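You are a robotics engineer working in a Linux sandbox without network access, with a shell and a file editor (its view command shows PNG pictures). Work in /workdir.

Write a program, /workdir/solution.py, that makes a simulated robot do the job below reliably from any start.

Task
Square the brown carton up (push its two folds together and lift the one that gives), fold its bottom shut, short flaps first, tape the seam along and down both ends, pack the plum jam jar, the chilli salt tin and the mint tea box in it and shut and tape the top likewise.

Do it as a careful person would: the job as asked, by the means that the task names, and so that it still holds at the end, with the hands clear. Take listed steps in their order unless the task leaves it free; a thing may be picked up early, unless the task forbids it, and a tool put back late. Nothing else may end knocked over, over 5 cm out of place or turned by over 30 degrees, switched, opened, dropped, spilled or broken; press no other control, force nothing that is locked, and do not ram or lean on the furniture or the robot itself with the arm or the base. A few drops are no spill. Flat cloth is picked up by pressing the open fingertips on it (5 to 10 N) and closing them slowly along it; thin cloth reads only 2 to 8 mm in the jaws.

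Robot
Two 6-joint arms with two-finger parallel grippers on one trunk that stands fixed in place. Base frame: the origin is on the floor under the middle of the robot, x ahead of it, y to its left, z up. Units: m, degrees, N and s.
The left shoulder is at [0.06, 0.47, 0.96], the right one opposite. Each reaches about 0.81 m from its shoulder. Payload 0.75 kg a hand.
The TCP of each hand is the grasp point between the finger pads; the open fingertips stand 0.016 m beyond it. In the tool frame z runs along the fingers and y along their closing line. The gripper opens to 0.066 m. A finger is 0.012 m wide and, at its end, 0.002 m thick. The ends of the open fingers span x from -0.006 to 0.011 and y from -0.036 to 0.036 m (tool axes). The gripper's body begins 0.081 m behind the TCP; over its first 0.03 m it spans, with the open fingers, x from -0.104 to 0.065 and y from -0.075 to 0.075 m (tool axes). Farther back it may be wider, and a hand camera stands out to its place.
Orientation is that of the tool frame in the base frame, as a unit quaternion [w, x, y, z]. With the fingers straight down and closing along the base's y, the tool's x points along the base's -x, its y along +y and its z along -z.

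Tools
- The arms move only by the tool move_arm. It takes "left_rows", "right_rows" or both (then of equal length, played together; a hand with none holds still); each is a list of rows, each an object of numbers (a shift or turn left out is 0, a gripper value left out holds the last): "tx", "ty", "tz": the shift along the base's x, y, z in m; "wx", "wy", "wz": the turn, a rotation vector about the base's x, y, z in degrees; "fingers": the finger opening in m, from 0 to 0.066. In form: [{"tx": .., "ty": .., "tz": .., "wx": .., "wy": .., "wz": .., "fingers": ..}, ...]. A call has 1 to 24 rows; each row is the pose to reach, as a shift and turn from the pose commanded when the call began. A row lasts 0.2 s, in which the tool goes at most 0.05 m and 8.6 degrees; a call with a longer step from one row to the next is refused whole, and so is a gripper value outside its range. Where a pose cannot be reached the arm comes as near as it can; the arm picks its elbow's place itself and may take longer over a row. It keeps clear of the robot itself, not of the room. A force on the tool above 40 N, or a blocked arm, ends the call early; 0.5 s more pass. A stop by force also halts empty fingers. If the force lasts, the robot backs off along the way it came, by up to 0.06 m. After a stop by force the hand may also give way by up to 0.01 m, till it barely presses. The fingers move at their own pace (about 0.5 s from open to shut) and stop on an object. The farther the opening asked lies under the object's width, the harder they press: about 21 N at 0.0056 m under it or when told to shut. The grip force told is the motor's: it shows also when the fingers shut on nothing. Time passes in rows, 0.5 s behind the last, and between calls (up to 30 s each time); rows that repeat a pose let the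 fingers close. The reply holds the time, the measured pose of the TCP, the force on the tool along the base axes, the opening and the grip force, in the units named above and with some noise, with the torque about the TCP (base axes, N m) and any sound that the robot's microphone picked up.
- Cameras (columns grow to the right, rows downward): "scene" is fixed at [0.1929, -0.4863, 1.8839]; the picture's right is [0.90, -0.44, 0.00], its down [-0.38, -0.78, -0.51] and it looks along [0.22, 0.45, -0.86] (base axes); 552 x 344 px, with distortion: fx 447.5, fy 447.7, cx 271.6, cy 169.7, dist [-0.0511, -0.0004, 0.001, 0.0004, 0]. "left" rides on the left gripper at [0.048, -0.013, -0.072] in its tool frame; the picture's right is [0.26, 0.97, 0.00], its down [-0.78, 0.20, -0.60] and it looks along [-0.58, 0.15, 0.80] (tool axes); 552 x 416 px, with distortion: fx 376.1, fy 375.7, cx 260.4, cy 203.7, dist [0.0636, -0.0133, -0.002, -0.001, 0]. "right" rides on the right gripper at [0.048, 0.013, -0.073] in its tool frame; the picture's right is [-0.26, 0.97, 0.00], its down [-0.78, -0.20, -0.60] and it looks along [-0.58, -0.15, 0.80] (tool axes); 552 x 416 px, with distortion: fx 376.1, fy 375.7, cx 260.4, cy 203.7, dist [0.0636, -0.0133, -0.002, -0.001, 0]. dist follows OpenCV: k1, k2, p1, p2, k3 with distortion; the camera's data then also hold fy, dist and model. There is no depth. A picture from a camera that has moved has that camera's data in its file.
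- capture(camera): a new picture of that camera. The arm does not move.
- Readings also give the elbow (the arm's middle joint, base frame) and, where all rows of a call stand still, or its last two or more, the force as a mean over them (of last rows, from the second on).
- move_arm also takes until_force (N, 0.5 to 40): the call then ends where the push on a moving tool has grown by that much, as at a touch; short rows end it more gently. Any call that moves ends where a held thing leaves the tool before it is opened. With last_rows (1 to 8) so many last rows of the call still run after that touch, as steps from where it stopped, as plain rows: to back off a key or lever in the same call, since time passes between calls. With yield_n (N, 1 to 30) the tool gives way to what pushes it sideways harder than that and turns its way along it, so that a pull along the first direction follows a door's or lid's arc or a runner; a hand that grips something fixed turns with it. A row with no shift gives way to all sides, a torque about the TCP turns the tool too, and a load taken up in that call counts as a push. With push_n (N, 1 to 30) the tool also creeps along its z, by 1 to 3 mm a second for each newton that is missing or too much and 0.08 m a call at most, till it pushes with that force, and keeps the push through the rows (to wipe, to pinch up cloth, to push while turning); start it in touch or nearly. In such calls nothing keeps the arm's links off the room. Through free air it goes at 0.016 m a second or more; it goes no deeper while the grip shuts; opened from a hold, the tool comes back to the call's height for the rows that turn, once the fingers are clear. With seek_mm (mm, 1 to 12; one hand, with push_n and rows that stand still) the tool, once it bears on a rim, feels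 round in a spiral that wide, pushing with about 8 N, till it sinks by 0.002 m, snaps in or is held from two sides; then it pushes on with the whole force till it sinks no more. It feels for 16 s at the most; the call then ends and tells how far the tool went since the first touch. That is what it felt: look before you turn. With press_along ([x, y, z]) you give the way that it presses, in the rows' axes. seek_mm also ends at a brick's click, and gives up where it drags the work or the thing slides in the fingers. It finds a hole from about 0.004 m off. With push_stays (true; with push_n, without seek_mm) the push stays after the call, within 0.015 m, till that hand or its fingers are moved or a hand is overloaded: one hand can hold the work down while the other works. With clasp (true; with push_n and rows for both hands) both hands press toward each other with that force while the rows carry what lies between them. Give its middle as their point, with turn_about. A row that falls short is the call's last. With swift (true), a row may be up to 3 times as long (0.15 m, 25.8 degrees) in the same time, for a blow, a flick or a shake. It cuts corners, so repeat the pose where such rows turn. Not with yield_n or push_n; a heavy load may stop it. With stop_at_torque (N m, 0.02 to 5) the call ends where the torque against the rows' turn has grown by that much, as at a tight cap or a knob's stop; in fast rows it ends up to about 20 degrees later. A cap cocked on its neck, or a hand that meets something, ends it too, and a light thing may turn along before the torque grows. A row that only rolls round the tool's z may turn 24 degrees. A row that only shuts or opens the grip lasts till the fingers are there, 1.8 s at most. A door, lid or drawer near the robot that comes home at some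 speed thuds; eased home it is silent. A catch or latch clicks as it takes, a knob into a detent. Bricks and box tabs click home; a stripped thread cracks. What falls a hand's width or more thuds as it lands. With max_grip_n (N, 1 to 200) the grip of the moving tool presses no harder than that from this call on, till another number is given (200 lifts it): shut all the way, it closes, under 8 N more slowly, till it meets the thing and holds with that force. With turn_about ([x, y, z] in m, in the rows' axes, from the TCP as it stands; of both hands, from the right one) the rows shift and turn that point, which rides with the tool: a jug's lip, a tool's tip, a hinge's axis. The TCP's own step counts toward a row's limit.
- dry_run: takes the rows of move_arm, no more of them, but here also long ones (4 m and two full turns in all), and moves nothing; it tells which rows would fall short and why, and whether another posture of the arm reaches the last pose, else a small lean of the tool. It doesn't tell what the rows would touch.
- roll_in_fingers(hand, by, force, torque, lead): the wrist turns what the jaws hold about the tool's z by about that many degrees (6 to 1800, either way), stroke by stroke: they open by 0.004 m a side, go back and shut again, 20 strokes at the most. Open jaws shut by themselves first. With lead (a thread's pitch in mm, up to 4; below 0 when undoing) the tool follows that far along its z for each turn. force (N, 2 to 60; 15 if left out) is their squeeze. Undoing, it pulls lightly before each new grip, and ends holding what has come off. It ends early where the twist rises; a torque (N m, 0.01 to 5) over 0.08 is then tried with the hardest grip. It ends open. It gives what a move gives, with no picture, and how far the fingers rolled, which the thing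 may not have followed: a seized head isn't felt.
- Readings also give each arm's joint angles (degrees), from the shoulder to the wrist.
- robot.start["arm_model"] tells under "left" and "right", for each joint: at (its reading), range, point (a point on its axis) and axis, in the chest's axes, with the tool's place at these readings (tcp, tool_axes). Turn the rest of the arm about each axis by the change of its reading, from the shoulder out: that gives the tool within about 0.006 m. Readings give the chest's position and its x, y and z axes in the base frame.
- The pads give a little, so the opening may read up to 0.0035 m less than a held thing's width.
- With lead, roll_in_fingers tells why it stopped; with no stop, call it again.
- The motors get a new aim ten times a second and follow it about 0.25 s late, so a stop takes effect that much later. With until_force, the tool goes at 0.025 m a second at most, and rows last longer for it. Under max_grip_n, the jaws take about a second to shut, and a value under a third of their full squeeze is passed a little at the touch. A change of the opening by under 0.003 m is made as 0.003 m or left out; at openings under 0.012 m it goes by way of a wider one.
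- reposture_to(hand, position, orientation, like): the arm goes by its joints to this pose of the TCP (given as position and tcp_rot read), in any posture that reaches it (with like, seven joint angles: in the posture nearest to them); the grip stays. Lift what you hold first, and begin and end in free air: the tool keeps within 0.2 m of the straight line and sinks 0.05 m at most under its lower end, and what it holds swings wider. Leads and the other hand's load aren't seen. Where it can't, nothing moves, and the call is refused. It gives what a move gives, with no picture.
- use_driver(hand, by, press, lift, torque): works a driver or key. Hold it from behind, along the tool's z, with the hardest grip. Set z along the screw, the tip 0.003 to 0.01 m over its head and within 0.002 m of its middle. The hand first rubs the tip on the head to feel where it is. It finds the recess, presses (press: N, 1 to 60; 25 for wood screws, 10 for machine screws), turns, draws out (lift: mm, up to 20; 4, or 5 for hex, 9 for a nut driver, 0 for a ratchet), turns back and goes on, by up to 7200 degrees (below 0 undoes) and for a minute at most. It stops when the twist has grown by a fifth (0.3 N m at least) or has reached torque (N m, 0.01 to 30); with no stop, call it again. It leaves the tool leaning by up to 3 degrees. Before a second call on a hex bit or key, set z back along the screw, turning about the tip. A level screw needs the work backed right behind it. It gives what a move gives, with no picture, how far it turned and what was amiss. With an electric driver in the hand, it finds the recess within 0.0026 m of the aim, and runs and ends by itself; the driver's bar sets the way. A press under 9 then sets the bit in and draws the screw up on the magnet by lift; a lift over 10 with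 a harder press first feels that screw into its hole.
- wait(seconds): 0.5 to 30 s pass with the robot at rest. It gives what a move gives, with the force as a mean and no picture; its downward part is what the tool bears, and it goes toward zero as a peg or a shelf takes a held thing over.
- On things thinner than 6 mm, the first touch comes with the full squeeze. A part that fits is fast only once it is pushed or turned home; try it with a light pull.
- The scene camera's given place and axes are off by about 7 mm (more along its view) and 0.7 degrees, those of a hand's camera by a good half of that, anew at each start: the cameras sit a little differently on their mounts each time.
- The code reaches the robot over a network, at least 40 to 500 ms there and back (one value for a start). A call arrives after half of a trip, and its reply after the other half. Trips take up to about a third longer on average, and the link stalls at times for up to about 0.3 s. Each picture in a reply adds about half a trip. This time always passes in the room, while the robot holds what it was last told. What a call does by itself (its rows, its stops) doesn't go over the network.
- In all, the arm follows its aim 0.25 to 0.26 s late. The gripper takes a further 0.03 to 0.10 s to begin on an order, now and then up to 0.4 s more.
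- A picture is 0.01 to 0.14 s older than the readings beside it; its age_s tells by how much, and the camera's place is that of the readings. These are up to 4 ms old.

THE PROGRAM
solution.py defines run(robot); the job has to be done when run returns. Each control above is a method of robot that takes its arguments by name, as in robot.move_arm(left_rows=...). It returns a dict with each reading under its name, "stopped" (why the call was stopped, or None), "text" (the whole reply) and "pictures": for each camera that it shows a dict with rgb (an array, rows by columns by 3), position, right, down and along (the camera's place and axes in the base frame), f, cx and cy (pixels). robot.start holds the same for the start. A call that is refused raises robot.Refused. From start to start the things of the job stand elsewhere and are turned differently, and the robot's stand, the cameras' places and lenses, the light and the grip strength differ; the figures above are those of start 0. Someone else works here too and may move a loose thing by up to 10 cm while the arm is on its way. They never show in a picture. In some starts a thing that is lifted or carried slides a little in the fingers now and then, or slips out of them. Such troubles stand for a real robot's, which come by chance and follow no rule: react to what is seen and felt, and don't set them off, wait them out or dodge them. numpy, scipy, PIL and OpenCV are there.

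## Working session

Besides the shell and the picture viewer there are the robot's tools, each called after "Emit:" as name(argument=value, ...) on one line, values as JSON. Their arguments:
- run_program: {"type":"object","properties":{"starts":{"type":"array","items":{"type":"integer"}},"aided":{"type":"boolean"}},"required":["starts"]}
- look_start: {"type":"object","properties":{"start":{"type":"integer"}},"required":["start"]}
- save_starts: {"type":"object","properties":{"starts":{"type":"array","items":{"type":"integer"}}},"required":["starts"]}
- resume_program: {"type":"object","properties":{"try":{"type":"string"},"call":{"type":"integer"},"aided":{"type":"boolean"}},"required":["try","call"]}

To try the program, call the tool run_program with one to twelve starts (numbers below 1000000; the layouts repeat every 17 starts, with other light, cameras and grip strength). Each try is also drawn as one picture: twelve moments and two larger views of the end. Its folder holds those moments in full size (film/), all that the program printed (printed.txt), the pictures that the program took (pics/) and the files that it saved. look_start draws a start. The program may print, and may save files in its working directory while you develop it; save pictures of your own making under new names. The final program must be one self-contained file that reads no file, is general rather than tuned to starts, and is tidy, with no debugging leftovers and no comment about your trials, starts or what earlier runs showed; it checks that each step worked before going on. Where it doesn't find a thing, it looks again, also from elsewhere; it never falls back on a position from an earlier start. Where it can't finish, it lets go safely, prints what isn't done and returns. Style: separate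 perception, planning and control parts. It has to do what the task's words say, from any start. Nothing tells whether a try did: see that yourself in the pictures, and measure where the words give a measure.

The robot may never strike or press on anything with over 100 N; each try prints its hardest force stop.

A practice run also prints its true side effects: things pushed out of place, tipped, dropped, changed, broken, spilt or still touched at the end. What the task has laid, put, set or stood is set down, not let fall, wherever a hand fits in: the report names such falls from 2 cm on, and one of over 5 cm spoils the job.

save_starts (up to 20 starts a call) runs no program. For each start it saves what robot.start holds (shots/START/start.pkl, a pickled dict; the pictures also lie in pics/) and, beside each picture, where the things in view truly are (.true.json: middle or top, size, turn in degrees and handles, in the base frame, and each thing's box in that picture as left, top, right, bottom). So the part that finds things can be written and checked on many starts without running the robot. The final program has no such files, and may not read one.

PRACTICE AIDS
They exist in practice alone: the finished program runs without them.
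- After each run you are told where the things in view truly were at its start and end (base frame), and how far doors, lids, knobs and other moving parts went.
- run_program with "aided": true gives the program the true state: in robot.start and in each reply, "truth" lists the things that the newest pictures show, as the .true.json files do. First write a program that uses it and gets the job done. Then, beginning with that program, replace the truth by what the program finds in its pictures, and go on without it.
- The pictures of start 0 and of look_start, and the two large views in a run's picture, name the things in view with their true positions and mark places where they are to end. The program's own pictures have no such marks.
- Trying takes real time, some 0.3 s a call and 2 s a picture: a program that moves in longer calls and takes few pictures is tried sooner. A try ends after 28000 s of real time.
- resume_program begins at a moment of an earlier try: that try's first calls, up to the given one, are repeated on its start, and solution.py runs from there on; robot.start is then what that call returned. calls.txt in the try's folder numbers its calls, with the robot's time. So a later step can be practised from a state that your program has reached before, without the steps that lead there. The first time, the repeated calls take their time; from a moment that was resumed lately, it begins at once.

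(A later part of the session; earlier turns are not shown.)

```bash
cd /workdir; ls; ls src dev; wc -l src/*.py; cat dev/mk.sh; cat dev/harness.py
```

```text
dev
pics
runs
shots
solution.py
src
start0
tmp
dev:
ba.py
base0.py
bot.py
cal1.py
cal2.py
collect.py
design.py
ed.py
ev.py
fit3.py
fitk.py
gunreach.py
harness.py
kin.py
lib.py
load.py
m0.py
m1.py
m1_extra.py
mk.sh
mock.py
mock2.py
mont.py
rec.py
t1.py
t2.py
t3.py
t4.py
t5.py
t6.py
t7.py
t8.py
vis.py

src:
a_geometry.py
b_models.py
c_perception.py
c_perception2.py
d_planning.py
d_planning2.py
e_control.py
f_job.py
   174 src/a_geometry.py
   161 src/b_models.py
   313 src/c_perception.py
   212 src/c_perception2.py
   154 src/d_planning.py
   250 src/d_planning2.py
   181 src/e_control.py
   637 src/f_job.py
  2082 total
#!/bin/bash
# mk.sh final | mk.sh dev [extra python text]
cd /workdir; cat src/[a-f]_*.py > solution.py
if [ "$1" = dev ]; then cat dev/harness.py >> solution.py; echo "$2" >> solution.py; fi
python -c "compile(open('solution.py').read(),'s','exec')"


# ---- development harness ----
import pickle, traceback, glob, os, time, sys, functools
np.set_printoptions(precision=4, suppress=True, linewidth=250)
DEV = open('dev.txt', 'w', buffering=1)
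def log(*a): print(*a, file=DEV)
def mm(v): return '[' + ' '.join('%.0f' % (1000 * x) for x in v) + ']'
def ints(v): return '[' + ' '.join('?' if x is None else '%.0f' % x for x in v) + ']'
def true_carton(T, like):
    g = lambda n: T.get('brown carton ' + n)
    l, r, f = g('left wall'), g('right wall'), T.get('brown carton')
    if not (l or r): return None
    w, sign = (l, 1) if l else (r, -1)
    if w['centre'][2] < .755:
        yaw = heading(-vec(*w['axis'])); return Flat(vec(*w['centre'][:2], TABLE) - rz(yaw) @ vec(0, .105 * sign, 0), yaw)
    if l and r: a, b = vec(*l['centre']), vec(*r['centre']); c = (a + b) / 2; yaw = wrap(heading(a - b) - 90)
    elif f: yaw = wrap(f['yaw'] + 90); c = vec(*w['centre']) - rz(yaw) @ Y * .107 * sign
    else: return None
    l = w
    att = 'lying' if abs(l['axis'][2]) < .7 else 'upright' if l['axis'][2] * UPSIGN > 0 else 'bottom up'
    names = dict(lying=('bottom', 'top', ('left', 'right', 'front', 'back')), upright=('top', 'bottom', ('left', 'right', 'back', 'front')))
    up, lo, ws = names['upright' if att == 'upright' else 'lying']
    fl = lambda e, d: tuple((g(f'{w} {e} flap') or {}).get('now', x if like else None) for w, x in zip(ws, d))
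    sh = (90 - l['now']) * (-1 if att == 'upright' else 1)
    return Carton(c, yaw, att, sh, fl(up, getattr(like, 'upper', (0,) * 4)), fl(lo, getattr(like, 'lower', (0,) * 4)), getattr(like, 'play', (0,) * 4))
UPSIGN = -1
def true_gun(T):
    g = T.get('red tape gun')
    if g: return Gun(vec(*g['centre']) + rz(g['yaw']) @ vec(.1415, -.0505, 0), g['yaw'])
def true_item(T, i):
    if i.name in T: return Standing(vec(*T[i.name]['centre'][:2], T[i.name]['foot_top_z'][1]), wrap(T[i.name]['yaw'], 90), i)
def show(t):
    if t is None: return 'None'
    s = f'{mm(t.centre)} {t.yaw:.1f}'
    return s + (f' {t.attitude[:3]} {t.shear:.0f} {ints(t.upper)}' if isinstance(t, Carton) else '')
class Rec:
    def __init__(s, robot):
        s.r = robot; s.start = robot.start; s.Refused = robot.Refused; s.log = []; s.truth = {}; s.fresh = {}; s.calls = 0; s.last = robot.start; s.job = None; s.where = []; s.see(robot.start)
    def see(s, r):
        if r.get('truth'): s.fresh.update({t['name']: t for t in r['truth']}); s.truth.update(s.fresh); s.tc = true_carton(s.fresh, None) or getattr(s, 'tc', None)
    def __getattr__(s, name):
        def call(**k):
            try: r = getattr(s.r, name)(**k)
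            except s.Refused as e: log('   REFUSED', name, e); s.calls += 1; raise
            s.calls += 1
            if name == 'capture':
                s.see(r); p = r['pictures'][k['camera']]
                s.log.append(dict(camera=k['camera'], picture={a: b for a, b in p.items() if a != 'rgb'}, jpg=cv2.imencode('.png', p['rgb'])[1], reply={a: b for a, b in s.last.items() if a not in ('pictures', 'truth')}, truth=r.get('truth'), where='/'.join(s.where), state=state(s.job)))
            else:
                s.last = r; s.fresh = {}; s.see(r)
                odd = [l[:170] for l in r['text'].split('\n') if not l.startswith(('left_', 'right_', 'chest', 't:', 'left joints', 'right joints', 'stops so'))]
                s.odd = ' '.join(odd).replace('heard: ', '')
                if odd and name != 'move_arm': log('   !', r['t'], odd)
            return r
        return call
    def save(s): pickle.dump(s.log, open('log.pkl', 'wb'))
def state(j):
    with np.printoptions(precision=9, threshold=10 ** 9, linewidth=10 ** 6):
        return repr((dict((k, v) for k, v in vars(j).items() if k not in ('arms', 'eyes', 'robot')), {h: replace(a, load=a.load._replace(parts=())) for h, a in j.arms.arm.items()}, j.eyes.errors))
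def restore(j, text, reply):
    d, j.arms.arm, j.eyes.errors = eval(text, dict(globals(), array=np.array, Hold=lambda **k: HANGING if 'swing' in k else Hold(**k))); vars(j).update(d); j.arms.reply = reply
    if j.hold: j.arms.carry(LEFT, gun_load(j.hold))
STATES = []
def traced(name, f):
    @functools.wraps(f)
    def g(s, *a, **k):
        r = s.arms.robot; r.where.append(name)
        STATES.append((r.calls, '/'.join(r.where), state(s), {a: b for a, b in s.arms.reply.items() if a not in ('pictures', 'truth')}))
        log(f'> {r.calls} t={s.arms.reply["t"]:.0f} {"/".join(r.where)} pic {len(r.log)}')
        try: return f(s, *a, **k)
        except Trouble as e:
            if not hasattr(e, 'told'): e.told = 1; log('TROUBLE', name, e)
            raise
        finally: r.where.pop()
    return g
QUIET = ('steps', 'obstacles', 'expect', 'travel', 'step_aside', 'locate', 'approach', 'approach_carton', 'roll', 'roller', 'correct_roller', 'set_hold', 'at_work', 'long_hover', 'see_carton', 'see_gun', 'see_thing', 'attempt')
for cls in (Bench, Job):
    for n_, f_ in list(vars(cls).items()):
        if callable(f_) and not n_.startswith('_') and n_ not in QUIET: setattr(cls, n_, traced(n_, f_))
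def gunstate(j):
    r = j.arms.robot; g = r.fresh.get('red tape gun'); c = getattr(r, 'tc', None)
    if not g or not isinstance(c, Carton): return ''
    o = vec(*c.centre[:2], c.centre[2] + .0505); C = c.axes.T @ (vec(*g['centre']) - o); H = c.axes.T @ (vec(*g['handles'][0]) - o); d = H - C
    lam = np.degrees(np.arctan2(d[1], d[2])) - 10.3; G = rx(-lam) @ np.column_stack([-Z, -Y, -X]); p = C + G @ vec(.1415, -.0505, 0); p[0] = C[0] + (C[0] - H[0]) * 1.45
    return f"TRUE {mm(p)} lean {lam:.0f} tilt {g['tilt']}"
_send = Arms.send
def send(s, orders, options):
    try: _send(s, orders, options)
    finally:
        if WATCH: s.robot.see(s.robot.r.capture(camera=SCENE)); s.robot.calls += 1
        f = sys._getframe(1)
        while f and f.f_code.co_name in ('play', 'follow', 'move', 'shift', 'grip', 'settle', 'travel', 'roll', 'step_aside'): last = f.f_code.co_name; f = f.f_back
        j = s.robot.job; c = true_carton(s.robot.fresh, None); taping = j.hold and any('tape_' in w or 'aim_' in w for w in s.robot.where)
        log(f'   {s.robot.calls} {f.f_code.co_name} {last} n{len(orders)}', *[f'{h[0].upper()} lack{mm(s.lack(h))} F{ints(s.force(h))} w{1000 * s.width(h):.0f}' for h in SIDE if h in orders[0]],
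            'roller ' + mm(j.roller()) + ' ' + gunstate(j) if taping else '', '| ' + show(c) + (ints(c.lower) if WATCH else '') if c else '', '!' + s.robot.odd if s.robot.odd else '')
        STATES.append((s.robot.calls, '.', state(j), {a: b for a, b in s.reply.items() if a not in ('pictures', 'truth')}))
Arms.send = send
_locate = Bench.locate
def locate(s, name, find, guesses, hands, spare):
    r = s.arms.robot; shares = []; t0 = time.process_time(); n0 = len(r.log)
    def spy(*a):
        out = find(*a); shares.append(round(float(out[1]), 2)); return out
    try: found = _locate(s, name, spy, guesses, hands, spare)
    except Trouble:
        found = None
        if not SUBST: log(f'  = {name} pics {n0}.. shares {shares} NOT FOUND'); raise
    g = guesses[0]; T = r.fresh
    true = true_carton(T, found or g) if name == 'carton' else true_gun(T) if name == 'tape gun' else true_item(T, g.item)
    bad = true is not None and (found is None or type(found) != type(true) or np.linalg.norm((found.centre - true.centre)[:2]) > .012 or getattr(found, 'attitude', 0) != getattr(true, 'attitude', 0)
                                or ((not isinstance(true, Standing) or true.item.square) and abs(wrap(found.yaw - true.yaw, 90 if isinstance(true, Standing) else 360)) > 6)
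                                or (isinstance(true, Carton) and np.abs(np.subtract(found.upper, true.upper)).max() > 20))
    log(f'  = {name} pics {n0}.. shares {shares} cpu {time.process_time() - t0:.1f} found {show(found)} true {show(true)}', 'BAD' * bool(bad))
    if bad and SUBST:
        if isinstance(true, Carton): true = replace(true, centre=vec(*true.centre[:2], (found or g).centre[2] if (found or g).attitude == true.attitude else MIDDLE_HEIGHT[true.attitude]))
        return true
    if found is None: raise Trouble(name + ' not found')
    return found
Bench.locate = locate
def spy(name, text):
    f = globals()[name]
    def g(*a):
        out = f(*a); log('  =', name, text(a, out)); return out
    globals()[name] = g
spy('find_roller', lambda a, o: f'{mm(o[0] - a[1])} {o[1]:.2f}')
spy('find_seam', lambda a, o: f'{1000 * (o[0].centre - a[1].centre) @ a[1].axes[:, 0]:.1f} {o[1]:.2f}')
spy('find_bare', lambda a, o: {k: int(v) for k, v in o.items()})
SUBST, RESUME, CODE, WATCH = False, None, None, False
_run, _init = run, Job.__init__
def init(s, robot): _init(s, robot); robot.job = s
Job.__init__ = init
def run(robot):
    r = Rec(robot)
    try:
        if RESUME:
            j = Job(r) if 'left_joint angles' in r.start else None
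            calls, where, text, reply = [x for x in pickle.load(open(glob.glob(f'/workdir/runs/{RESUME[0]}/states.pkl')[0], 'rb')) if x[0] == RESUME[1]][-1]
            if j is None: r.start = r.last = reply; j = Job(r)
            restore(j, text, reply); r.calls = calls; CODE(j)
        elif CODE: CODE(Job(r))
        else: _run(r)
    except Exception as e:
        log(traceback.format_exc() if not isinstance(e, Trouble) else repr(e)); print('EXC', '/'.join(f.name for f in traceback.extract_tb(e.__traceback__) if f.name != 'g'), repr(e))
    r.save(); pickle.dump(STATES, open('states.pkl', 'wb'))
def from_step(j, name):
    names = [n for n, _ in j.steps()]
    for n, step in j.steps()[next(i for i, n in enumerate(names) if name in n):]:
        if not j.attempt(n, step): return
```

```bash
cd /workdir; cat src/f_job.py
```

```text
# ======================================================================================
# The job
# ======================================================================================

SURE = 0.5                              # share of its edges that confirms a thing
NEARBY, ANYWHERE = 0.02, 0.12           # how far from its last place a thing is looked for
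SHUT = (90, 90, 90, 90)


def require(condition, otherwise):
    if not condition:
        raise Trouble(otherwise)


class Bench:
    """Keeps track of the things on the table, and brings the hands to them."""

    def __init__(self, robot):
        self.arms = Arms(robot)
        self.eyes = Eyes(robot, self.arms)
        self.cartons = []               # what the carton may be like, the likeliest first
        self.gun, self.hold = None, None
        self.things = {}                # those that still stand outside

    @property
    def carton(self):
        return self.cartons[0]

    def expect(self, carton):
        self.cartons = [carton, self.carton]

    def obstacles(self, but=None):
        if self.gun is None:
            return [CLUTTER, LEAFLET]
        things = [self.carton, *self.things.values()] + ([] if self.hold else [self.gun])
        return [LEAFLET] + [box for thing in things if thing is not but for box in thing.boxes()]

    def travel(self, targets, but=None):
        self.arms.travel(targets, self.obstacles(but))

    def step_aside(self, *hands):
        self.travel({hand: ASIDE for hand in hands})

    def locate(self, name, find, guesses, hands, spare):
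        """Looks near the first guess, then widely round all of them, then again with spare hands from above."""
        for attempt in range(2):
            views = self.eyes.views(hands)
            found, share = find(views, guesses[0], NEARBY)
            if share < SURE + 0.1:
                found, share = best_fit([(found, share)] + [find(views, guess, ANYWHERE) for guess in guesses])
            if share > SURE:
                return found
            if attempt or not spare:
                raise Trouble(f"the {name} is not to be seen")
            self.step_aside(*spare)
            hands = spare[:1]
            self.travel({hands[0]: overlooking(hands[0], guesses[0].centre)})

    def see_carton(self, hands=(LEFT, RIGHT), spare=()):
        carton = self.locate("carton", find_carton, self.cartons, hands, spare)
        self.cartons = [carton if carton.attitude == "flat" else replace(carton, play=np.minimum(carton.play, 8))]

    def see_gun(self, hands=(LEFT,), spare=(LEFT,)):
        self.gun = self.locate("tape gun", lambda views, gun, radius: find_gun(views, gun, radius, 8 + 320 * radius),
                               [self.gun], hands, spare)

    def see_thing(self, item, hands=(RIGHT,)):
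        self.things[item] = self.locate(item.name, find_standing, [self.things[item]], hands, (RIGHT,))

    def approach(self, hover, look):
        """Goes to the poses that hover() gives and looks from there, till the thing is where they expect it."""
        for _ in range(4):
            self.travel(hover())
            look()
            if all(np.linalg.norm(reachable(hand, pose).p - self.arms.goal(hand).p) < 0.015
                   for hand, pose in hover().items()):
                return
        raise Trouble("a thing does not stay where it is")

    def approach_carton(self, hover):
        attitude = self.carton.attitude

        def look():
            self.see_carton()
            require(self.carton.attitude == attitude, "the carton does not lie as it did")

        self.approach(lambda: hover(self.carton), look)

    def survey(self):
        """Finds all things, and learns the errors of the arms and cameras from views of the flat carton."""
        self.gun = None
        self.travel(both(lambda hand: PARKED))
        for hand in SIDE:
            self.arms.reposture(hand, PARKED)
        flat, share = find_flat([self.eyes.view(SCENE)])
        if share < SURE:
            self.travel({LEFT: overlooking(LEFT, vec(0.4, 0.05, TABLE))})
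            flat, share = find_flat(self.eyes.views([LEFT]))
        require(share > SURE, "the flat carton is not to be seen")
        views = []
        for hand in SIDE:
            for q in calibration_postures(hand, flat):
                self.travel({hand: q})
                views.append(self.eyes.view(hand))
            self.travel({hand: PARKED})
        scene = self.eyes.view(SCENE)
        again, share = fit_pose([scene], flat_shape, flat)
        require(share > SURE and np.linalg.norm(again.centre - flat.centre) < 0.003, "the carton has been moved")
        self.eyes.errors, flat = calibrate(scene, views, again)
        for hand in SIDE:
            self.arms.set_errors(hand, self.eyes.errors[hand][6:12], self.eyes.errors[hand][12:] / 1000)
        self.cartons = [flat]
        self.things = {item: self.locate(item.name, lambda views, thing, _: find_standing(views, thing, 0.33),
                                         [Standing(vec(0.45, -0.27, TRAY + item.height), 0, item)], (), (RIGHT,))
                       for item in ITEMS}
        self.gun = self.locate("tape gun", lambda views, gun, _: find_gun(views, gun, 0.28, 60),
                               [Gun(vec(0.58, 0.32, GUN_HEIGHT), 0)], (), (LEFT,))


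class Job(Bench):
    """The steps of the job. Each looks first at what is left to do, so that it can be tried again."""

    def __init__(self, robot):
        super().__init__(robot)
        self.gun_home, self.slots, self.carried = None, None, None
        self.bare = None                # how many spots in each part of the tape's path lack tape

    # ---- The tape gun ----

    def take_gun(self):
        arms = self.arms
        self.approach(lambda: {LEFT: gun_hover(gun_grasp(self.gun))}, self.see_gun)
        self.gun_home = self.gun_home or self.gun
        grasp = gun_grasp(self.gun)
        arms.move(LEFT, shifted(grasp, 0.045 * Z))
        arms.settle(LEFT)
        arms.move(LEFT, grasp, speed=0.012)
        arms.settle(LEFT)
        arms.grip([LEFT], 0.0, max_grip_n=200)
        require(0.016 < arms.width(LEFT) < 0.028, "the fingers have missed the tape gun's handle")
        self.set_hold(HANGING)
        arms.shift({LEFT: 0.08 * Z}, speed=0.008)
        arms.shift({LEFT: 0.12 * Z}, speed=0.02)
        require(arms.width(LEFT) > 0.016, "the tape gun has left the hand")

    def set_hold(self, hold):
        self.hold = hold
        self.arms.carry(LEFT, gun_load(hold))

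    def put_gun(self, place):
        """Lays the gun down nose first; it swings back in the fingers as the handle sinks."""
        arms, skew = self.arms, wrap(heading(gun_grasp(place).R[:, 0]) - place.yaw)
        middle = place.point(-0.14, 0.05, 0)
        place = Gun(middle + rz(skew) @ (place.centre - middle), place.yaw + skew)
        end = gun_grasp(place)._replace(opening=0.0)
        self.travel({LEFT: shifted(end, place.axes @ vec(0.02, 0, 0.16))})
        arms.move(LEFT, shifted(end, place.axes @ vec(0.02, 0, 0.11)))
        arms.settle(LEFT)
        arms.move(LEFT, shifted(end, place.axes @ vec(0.008, 0, 0.05)), speed=0.008)
        arms.carry(LEFT, NO_LOAD._replace(weight=2.0))
        arms.move(LEFT, end, speed=0.006)
        arms.carry(LEFT, NO_LOAD)
        arms.move(LEFT, end)
        arms.grip([LEFT], 0.05)
        self.gun, self.hold = place, None
        arms.shift({LEFT: 0.05 * Z}, speed=0.012)
        arms.move(LEFT, gun_hover(gun_grasp(place)))
        self.see_gun()

    # ---- Squaring the carton up and standing it bottom up ----

    def lay_out(self):
        """Drags the flat carton to where there is room to square it."""
        arms = self.arms
        for _ in range(5):
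            place, crowded = squaring_place(self.carton, self.gun, self.things.values())
            if crowded and np.linalg.norm(self.gun.centre - GUN_REST.centre) > 0.03:
                self.take_gun()
                self.put_gun(GUN_REST)
                continue
            if np.abs(self.carton.centre - place.centre).max() < 0.013 and abs(wrap(self.carton.yaw)) < 5:
                return
            self.approach_carton(lambda flat: raised(dragging(drag_stroke(flat, place))[0], 0.05))
            stroke = drag_stroke(self.carton, place)
            steps, press = dragging(stroke), both(lambda hand: -4 * Z)
            arms.follow([raised(steps[0], 0.008)])
            arms.follow(steps[:1], speed=0.005, push=press)
            self.expect(stroke[-1])
            arms.follow(steps[1:], speed=0.01, push=press)
            arms.shift(both(lambda hand: 0.005 * Z))
            arms.shift(both(lambda hand: 0.05 * Z))
            self.see_carton(spare=(LEFT, RIGHT))
        raise Trouble("the flat carton does not follow the fingers")

    def feel_table(self, flat):
        """Sets both hands' fingertips on the table beside the flat carton, which tells their true height."""
        arms = self.arms
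        step = {LEFT: pinning(flat, 0.018, 0.001), RIGHT: shifted(hooking(flat, 2), flat.axes @ vec(0, -0.016, -0.001))}
        arms.follow([raised(step, 0.014)])
        arms.settle(LEFT, RIGHT)
        arms.follow([step], speed=0.005, push=both(lambda hand: -5 * Z))
        for hand in SIDE:
            arms.arm[hand].base = arms.arm[hand].base + arms.lack(hand)[2] * Z
        arms.follow([{LEFT: pinning(flat, 0.012, 0.0075), RIGHT: step[RIGHT]}], speed=0.005)
        arms.settle(LEFT)

    def pin(self, flat):
        """Slides the left fingertips against the upper layer's edge and presses the lower layer down."""
        arms = self.arms
        for height in (0.0075, 0.009, 0.006):
            arms.move(LEFT, pinning(flat, 0.012, height), speed=0.005)
            arms.settle(LEFT)
            arms.move(LEFT, pinning(flat, -0.003, height), speed=0.004)
            arms.move(LEFT, pinning(flat, -0.003, 0.0045), push=-7 * Z)
            if abs(arms.lack(LEFT)[2]) < 0.002:
                return
            arms.move(LEFT, pinning(flat, -0.003, 0.014))
        raise Trouble("the left fingertips find no hold on the flat carton's lower layer")

    def square_up(self):
        arms = self.arms
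        self.see_carton((), (LEFT, RIGHT))
        if self.carton.attitude == "flat":
            self.lay_out()
            self.approach_carton(lambda flat: raised({LEFT: pinning(flat, 0.018, 0), RIGHT: hooking(flat, 2)}, 0.06))
            flat = self.carton
            require(abs(flat.centre[0] - 0.47) < 0.025 and abs(flat.yaw) < 10, "the flat carton has been moved")
            self.feel_table(flat)
            self.pin(flat)
            arms.move(RIGHT, hooking(flat, 2), speed=0.004, push=hook_push(flat, 0))
            flat = replace(flat, centre=flat.centre - arms.lack(RIGHT)[1] * Y)
            self.expect(opened(flat, 90))
            for start, end in zip((2, 8, 15, 30, 60), (8, 15, 30, 60, 90)):
                arms.move(RIGHT, *(hooking(flat, angle) for angle in np.linspace(start, end, 4)),
                          speed=0.007, push=hook_push(flat, end))
            arms.move(RIGHT, *(hooking(flat, angle) for angle in np.linspace(90, 135, 8)), speed=0.01, push=vec(0, 1, -3))
            arms.wait(13)
            arms.shift({LEFT: 0.005 * Z})
            arms.move(LEFT, pinning(flat, 0.016, 0.012), pinning(flat, 0.03, 0.08), speed=0.012)
            arms.move(RIGHT, *(hooking(flat, angle) for angle in np.linspace(135, 78, 8)), speed=0.012)
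            arms.shift({RIGHT: vec(0, -0.02, 0.04)})
            self.see_carton(spare=(LEFT, RIGHT))
        require(self.carton.attitude == "lying" and abs(self.carton.shear) < 12, "the carton has not opened square")

    def stand_up(self):
        arms = self.arms
        self.see_carton(spare=(LEFT, RIGHT))
        if self.carton.attitude == "lying":
            self.approach_carton(lambda carton: pinching(carton, 0, 0.05, 0.04))
            arms.follow([pinching(self.carton, 0, 0.05)], speed=0.015)
            arms.grip(SIDE, 0.0, max_grip_n=200)
            steps, stood = standing_up(self.carton)
            self.expect(stood)
            arms.follow(steps, speed=0.025)
            arms.follow([pinching(stood, 90, 0.0)], speed=0.008)
            arms.grip(SIDE, 0.04)
            arms.follow([pinching_from_above(stood, 0.04), raised(pinching_from_above(stood, 0.04), 0.04)])
            self.see_carton(spare=(LEFT, RIGHT))
        require(self.carton.attitude == "bottom up", "the carton does not stand")
        self.bring_to_work()

    def bring_to_work(self):
        """Carries the standing carton by its upright flaps to the work place."""
        arms = self.arms
        self.approach_carton(lambda carton: raised(pinching_from_above(carton, 0.04), 0.04))
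        arms.follow([pinching_from_above(self.carton, 0.04)], speed=0.015)
        arms.grip(SIDE, 0.0, max_grip_n=200)
        steps = spinning(self.carton)
        self.expect(moved_to(self.carton, WORK, 1, self.carton.centre[2]))
        arms.follow(steps, speed=0.02)
        arms.grip(SIDE, 0.04)
        arms.shift(both(lambda hand: 0.04 * Z))
        self.see_carton(spare=(LEFT, RIGHT))
        require(self.at_work(), "the carton is not at the work place")

    def at_work(self):
        return np.linalg.norm((self.carton.centre - WORK.centre)[:2]) < 0.03 and abs(self.carton.yaw - WORK.yaw) < 10

    # ---- Folding ----

    def fold_short_bottom(self):
        """Folds the short flaps so far in that they spring back to about level."""
        arms = self.arms
        self.approach_carton(lambda carton: raised(overfolding(carton, 0, 0.025), 0.04))
        carton = self.carton
        arms.follow([overfolding(carton, 0, 0.014)])
        self.cartons = [replace(carton, upper=(88, 88, 0, 0), play=(40, 40, 8, 8))]
        arms.follow([overfolding(carton, angle) for angle in np.linspace(0, 170, 12)], speed=0.02)
        arms.wait(6)
        arms.follow([overfolding(carton, angle) for angle in np.linspace(170, 70, 6)], speed=0.02)
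        arms.follow([raised(overfolding(carton, 50), 0.07)])
        self.see_carton(spare=(LEFT, RIGHT))
        require(min(self.carton.upper[:2]) > 65, "the short flaps do not stay down")

    def long_hover(self, carton, hand):
        return folding_long(carton, hand, min(carton.upper[LONG_FLAP[hand]], 40), 0.026)

    def shut_bottom(self):
        """Folds the long flaps from both sides at once, since the empty carton would slide."""
        arms = self.arms
        if max(self.carton.upper[2:]) < 25 and min(self.carton.upper[:2]) < 65:
            self.fold_short_bottom()
        self.approach_carton(lambda carton: both(lambda hand: shifted(self.long_hover(carton, hand), 0.04 * Z)))
        carton = self.carton
        arms.follow([both(lambda hand: self.long_hover(carton, hand))])
        arms.settle(LEFT, RIGHT)
        start = min(*carton.upper[2:], 40)
        self.cartons = [replace(carton, upper=(90, 90, 50, 50), play=(0, 0, 48, 48))]
        for angle in np.linspace(start, 60, 5)[1:]:
            arms.follow([both(lambda hand: folding_long(carton, hand, angle))], speed=0.012,
< truncated lines 313-336 >
...7 * Z)
        self.travel({RIGHT: shifted(self.long_hover(carton, RIGHT), 0.05 * Z)})
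        arms.move(RIGHT, self.long_hover(carton, RIGHT))
        arms.settle(RIGHT)
        for angle in np.linspace(min(carton.upper[OUTER], 40), 68, 5)[1:]:
            arms.move(RIGHT, folding_long(carton, RIGHT, angle), speed=0.012, push=flap_push(carton, RIGHT, angle))
        self.lay_bar(carton)

    def tuck_short_top(self):
        arms = self.arms

        def hover(carton):
            return tucking(carton, min(*carton.upper[:2], 40), 0.02)

        self.approach_carton(lambda carton: raised(hover(carton), 0.045))
        carton = self.carton
        arms.follow([hover(carton)])
        arms.settle(LEFT, RIGHT)
        self.cartons = [replace(carton, upper=(60, 60, *carton.upper[2:]), play=(48, 48, 8, 8))]
        arms.follow([tucking(carton, angle) for angle in np.linspace(min(*carton.upper[:2], 40), 104, 10)],
                    speed=0.012, push=both(lambda hand: -2 * Z))
        arms.follow([{LEFT: tucking(carton, 104, radius=0.04, along=-0.005)[LEFT], RIGHT: straddling(carton, 0.004)}],
                    speed=0.008, push={LEFT: -5 * Z, RIGHT: -3 * Z})
        arms.move(RIGHT, straddling(carton, 0.014), speed=0.005, push=-9 * Z)
        arms.shift({LEFT: carton.axes @ vec(0, 0.03, 0.03)})
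        arms.shift({LEFT: carton.axes @ vec(0, 0.04, 0.07)})

    def lay_bar(self, carton):
        """The right fingers take over both long flaps, and the left hand leaves."""
        arms = self.arms
        arms.move(RIGHT, barring(carton, height=0.018), speed=0.008, push=carton.axes @ vec(-4, 0, -6))
        arms.move(RIGHT, barring(carton), speed=0.008, push=-10 * Z)
        arms.shift({LEFT: 0.012 * Z})
        arms.shift({LEFT: carton.axes @ vec(-0.06, 0.03, 0.08)})
        self.press_bar(carton)

    def press_bar(self, carton):
        self.arms.move(RIGHT, barring(carton), speed=0.008, push=-13 * Z)
        require(abs(self.arms.lack(RIGHT)[2]) < 0.012, "the long flaps do not go down")
        self.cartons = [replace(carton, upper=SHUT, play=(0, 0, 0, 0))]
        self.see_carton((LEFT,))

    # ---- Taping ----

    def roll(self, stations, ahead=0.0, down=0.0, across=0.0, speed=0.006, turn=4):
        """Takes the roller through (along, height, lean) stations, pushing ahead and down with so many newtons."""
        self.arms.move(LEFT, *(rolling(self.hold, self.carton, *station, across) for station in stations),
                       push=self.carton.axes @ vec(0, ahead, -down), speed=speed, turn=turn)
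        require(self.arms.width(LEFT) > 0.016, "the tape gun has left the hand")

    def roller(self, hand=None):
        """Where the roller is over the top: across the seam, along it and above it."""
        hand = hand or self.arms.pose(LEFT)
        return (hand.p + hand.R @ self.hold.roller - self.carton.on_top(0, 0)) @ self.carton.axes

    def correct_roller(self, error):
        """Takes the roller to be farther across, along and up by that much than was thought."""
        shift = self.arms.goal(LEFT).R.T @ self.carton.axes @ error
        self.set_hold(self.hold._replace(roller=self.hold.roller + shift))

    def see_roller(self):
        """Finds the seam, and the roller as it presses on the top, with the right camera. Tells whether it did."""
        view, (across, along, _) = self.eyes.view(RIGHT, [RIGHT]), self.roller()
        roller, share = find_roller(view, self.carton.on_top(across, along, ROLLER), self.arms.pose(LEFT).R @ self.hold.axes)
        carton, sure = find_seam(view, self.carton)
        if min(share, sure) < SURE:
            return False
        self.cartons = [carton]
        self.correct_roller(((roller - carton.centre) @ carton.axes[:, 0] - self.roller(self.arms.goal(LEFT))[0]) * X)
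        return True

    def aim_roller(self):
        """Sets the roller down lightly beside the seam, to feel and see how the gun hangs."""
        self.travel({LEFT: rolling(self.hold, self.carton, -0.075, 0.05, 0, -0.045)})
        self.roll([(-0.068, 0.024, 0)], across=-0.045, speed=0.012)
        for along in (-0.062, -0.056, -0.048):
            self.roll([(along, ROLLER, 0)], 0, 5, -0.045)
            self.correct_roller((self.roller()[2] - ROLLER) * -Z)
            if along > -0.06 and self.see_roller():
                return
        raise Trouble("the roller is not to be seen by the seam")

    def lay(self, part, start, stations, ahead, down):
        """Rolls through stations till the tape is heard to unwind: harder if need be, and a little to each side."""
        self.arms.heard = ""
        for harder, across in ((1, 0), (1.25, 0), (1.25, 0.007), (1.25, -0.007)):
            self.roll([start], 0, min(down, 3), across, 0.012)
            self.roll(stations[:1], ahead * harder, down * harder, across)
            self.roll(stations[1:], ahead * harder, down * harder, across, 0.007)
            if self.arms.heard.count("rip") >= min(2, (self.bare[part] + 1) // 2):
                self.correct_roller(-across * X)
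                return

    def tape_near_end(self):
        """Sticks the tape's end to the near wall and rolls up round the edge."""
        self.roll([(-0.07, 0.03, 0)], across=-0.045, speed=0.012)
        self.roll([(-0.145, 0.03, 0), (-0.14, -0.04, 0)], speed=0.025)
        self.lay("near end", (-0.134, -0.052, 0), [(-WALL, -0.052, 0), (-WALL, -0.01, 0)], 5.3, -0.5)
        self.roll([(-WALL, 0.002, 0)], 2, -2)
        self.roll([(-0.117, 0.019, 0)], 0, -1)
        for ahead in (0, 1.5, 3):
            self.roll([(-0.098, 0.018, 0)], ahead)
            if self.roller()[1] > -0.104:
                break
        self.roll([(-0.094, ROLLER, 0)], 0, 8)
        require(self.roller()[1] > -0.106 and self.roller()[2] > 0.004, "the roller has not come onto the top")

    def tape_seam(self):
        """The right fingers make way for the roller, and come back behind it."""
        arms = self.arms
        arms.shift({RIGHT: 0.008 * Z})
        arms.move(RIGHT, barring(self.carton, -0.025, 0.04, 0.047), speed=0.02)
        self.see_roller()
        arms.move(RIGHT, barring(self.carton, -0.04, 0.045, 0.07))
        self.cartons = [replace(self.carton, taped=True)]
        self.lay("near half", (-0.092, ROLLER, 0), [(-0.092, ROLLER, 0), (0, ROLLER, 10)], 0, 8)
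        self.lay("far half", (0, ROLLER, 10), [(0, ROLLER, 10), (0.075, ROLLER, 22), (0.09, ROLLER, 28)], 0, 8)
        arms.move(RIGHT, barring(self.carton, -0.025, 0.02, -0.018), speed=0.025)
        arms.move(RIGHT, barring(self.carton, -0.025, 0, -0.018), speed=0.008, push=-13 * Z)

    def tape_far_end(self):
        """Rolls round the far edge and down the wall, then tips the blade onto the tape."""
        self.roll([(0.102, ROLLER, 35)], 0, 7.5)
        self.roll([(0.112, ROLLER, 42)], 0, 4)
        self.roll([(0.122, 0.006, 50), (0.126, -0.006, 56)], 0, 1)
        self.lay("far end", (0.126, -0.017, 60), [(WALL, -0.017, 60), (WALL, -0.058, 60)], -6.5, 0)
        self.arms.heard = ""
        for lean in (48, 41, 35, 29, 23):
            self.roll([(WALL, -0.054, lean)], -3.5, 1, turn=3)
            if "snap" in self.arms.heard:
                break
        self.roll([(0.15, -0.05, 35)], speed=0.008)
        self.roll([(0.165, 0.04, 30)], speed=0.015)

    def check_tape(self):
        self.travel(both(lambda hand: inspecting(hand, self.carton)))
        self.see_carton()
        self.bare = find_bare(self.eyes.views(SIDE), self.carton)
        lacking = [part for part, spots in self.bare.items() if spots]
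        require(not lacking, "tape is lacking at the " + " and the ".join(lacking))

    def close(self, shut, gun_place):
        """Shuts the upper flaps, unless tape holds them already, and tapes them."""
        carton = self.carton
        if min(carton.upper) > 80:
            self.cartons = [carton, replace(carton, upper=(90, 90, 55, 55), play=(0, 0, 40, 40), taped=False)]
        self.see_carton(spare=(LEFT, RIGHT))
        if self.carton.taped:
            self.approach_carton(lambda carton: {RIGHT: barring(carton, height=0.04)})
            self.press_bar(self.carton)
        else:
            self.bare = {"near end": 3, "near half": 5, "far half": 5, "far end": 3}
            shut()
        self.take_gun()
        self.aim_roller()
        self.tape_near_end()
        self.tape_seam()
        self.tape_far_end()
        self.arms.shift({RIGHT: 0.008 * Z})
        self.arms.shift({RIGHT: 0.06 * Z})
        self.put_gun(gun_place or self.gun_home)
        self.check_tape()

    def close_bottom(self):
        self.close(self.shut_bottom, GUN_REST)

    def close_top(self):
        self.close(self.shut_top, None)

    # ---- Turning over and packing ----

    def turn_over(self):
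        arms = self.arms
        self.see_carton(spare=(LEFT, RIGHT))
        if self.carton.attitude == "bottom up":
            self.step_aside(RIGHT)
            middle, yaw, _, slope = turning_over(self.carton)[0]
            hover = clasping(middle + 0.13 * Z, yaw, 0, slope, 0.04)
            arms.reposture(RIGHT, arms.posture(RIGHT, hover[RIGHT], flipped=True))
            self.travel({LEFT: hover[LEFT]})
            self.see_carton()
            stages = turning_over(self.carton)
            arms.follow([clasping(*stages[0], 0.016)])
            arms.settle(LEFT, RIGHT)
            self.expect(Carton(vec(*WORK.centre[:2], MIDDLE_HEIGHT["upright"]), WORK.yaw, "upright", -self.carton.shear,
                               lower=SHUT, play=(8, 8, 8, 8)))
            for stage in stages:
                arms.follow([clasping(*stage, 0.001)], speed=0.008, turn=5,
                            push=both(lambda hand: -6 * SIDE[hand] * rz(stage[1]) @ Y))
            middle, yaw, turned, slope = stages[-1]
            arms.follow([clasping(middle, yaw, turned, slope, 0.012)], speed=0.005)
            arms.follow([clasping(middle + 0.065 * Z, yaw, turned, -25, 0.025),
                         clasping(middle + 0.17 * Z, yaw, turned, -30, 0.05)])
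            arms.reposture(RIGHT, ASIDE)
            self.see_carton(spare=(LEFT, RIGHT))
        require(self.carton.attitude == "upright", "the carton has not turned over")

    def spread_flaps(self):
        """Bends the top flaps outwards, to make room for the hand."""
        arms = self.arms
        for walls in (SHORT_FLAP, LONG_FLAP):
            self.approach_carton(lambda carton: raised(spreading(carton, walls, 17), 0.06))
            carton = self.carton
            arms.follow([spreading(carton, walls, 17)])
            self.cartons = [replace(carton, upper=tuple(-24 if wall in walls.values() else carton.upper[wall] for wall in range(4)),
                                    play=(24, 24, 24, 24))]
            arms.follow([spreading(carton, walls, angle) for angle in np.linspace(0, -65, 5)], speed=0.01)
            arms.follow([spreading(carton, walls, angle) for angle in np.linspace(-40, 0, 4)], speed=0.015)
            arms.shift(both(lambda hand: 0.06 * Z))
        self.step_aside(LEFT, RIGHT)
        self.see_carton((), (LEFT, RIGHT))
        require(max(self.carton.upper) < -8, "the top flaps do not stay spread")

    def pack(self, item):
        arms = self.arms
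        self.slots = self.slots or share_slots(self.things.values())
        slot = self.slots[item]

        def grasp():
            thing = self.things[item]
            return thing_grasp(thing, slot.tilt, self.obstacles(but=thing))

        self.see_thing(item, ())
        self.approach(lambda: {RIGHT: shifted(grasp()[0], (0.116 - item.height) * Z)}, lambda: self.see_thing(item))
        pose, yaw = grasp()
        arms.move(RIGHT, shifted(pose, 0.035 * Z))
        arms.settle(RIGHT)
        arms.move(RIGHT, pose, speed=0.012)
        arms.grip([RIGHT], 0.0, max_grip_n=item.grip)
        require(0.044 < arms.width(RIGHT) < 0.056, f"the fingers have missed the {item.name}")
        thing = self.things.pop(item)
        self.carried = thing
        arms.carry(RIGHT, thing_load(thing, pose))
        arms.shift({RIGHT: 0.08 * Z}, speed=0.015)

        def placing(height):
            turn = rz(self.carton.yaw + 90 - yaw)
            point = in_slot(self.carton, item, slot).centre + turn @ (pose.p - thing.centre)
            return Pose(point + height * Z, turn @ pose.R, 0.0)

        self.approach(lambda: {RIGHT: placing(0.17)}, lambda: self.see_carton((RIGHT,)))
        arms.move(RIGHT, placing(0.075), speed=0.025)
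        arms.settle(RIGHT)
        arms.move(RIGHT, placing(0.012), speed=0.012)
        arms.carry(RIGHT, NO_LOAD)
        arms.move(RIGHT, placing(-0.001), speed=0.005)
        arms.grip([RIGHT], OPEN)
        self.carried = None
        arms.shift({RIGHT: 0.055 * Z}, speed=0.015)
        packed, share = find_standing([self.eyes.view(RIGHT)], in_slot(self.carton, item, slot), NEARBY)
        arms.move(RIGHT, placing(0.17)._replace(opening=OPEN))
        require(share > SURE, f"the {item.name} is not to be seen in the carton")

    def finish(self):
        self.travel(both(lambda hand: PARKED))

    def steps(self):
        return [("finding the things", self.survey),
                ("squaring the carton up", self.square_up),
                ("standing it bottom up", self.stand_up),
                ("shutting and taping its bottom", self.close_bottom),
                ("turning it over", self.turn_over),
                ("spreading its top flaps", self.spread_flaps),
                *((f"packing the {item.name}", lambda item=item: self.pack(item)) for item in ITEMS),
                ("shutting and taping its top", self.close_top),
                ("taking the hands away", self.finish)]

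    def let_go(self):
        """Takes the hands off the carton and clear of it, and lays the gun down."""
        arms = self.arms
        if not self.hold and not self.carried:
            arms.grip(SIDE, 0.04)
        arms.shift(both(lambda hand: 0.01 * Z))
        for hand in SIDE:
            if arms.pose(hand).p[2] < 1.0:
                arms.shift({hand: (1.0 - arms.pose(hand).p[2]) * Z}, speed=0.02)
        for hand in SIDE:
            if not (hand == LEFT and self.hold):
                arms.reposture(hand, ASIDE)
        if self.hold:
            self.put_gun(GUN_REST)

    def attempt(self, name, step):
        for _ in range(3):
            try:
                step()
                return True
            except (Trouble, self.arms.robot.Refused) as trouble:
                print(f"Trouble in {name}: {trouble}.")
            try:
                self.let_go()
            except (Trouble, self.arms.robot.Refused) as trouble:
                print(f"Trouble in letting go: {trouble}.")
        return False


def run(robot):
    job = Job(robot)
    steps = job.steps()
    while steps and job.attempt(*steps[0]):
        steps.pop(0)
    print("Not done: " + "; ".join(name for name, _ in steps) + "." if steps else "The job is done.")
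```

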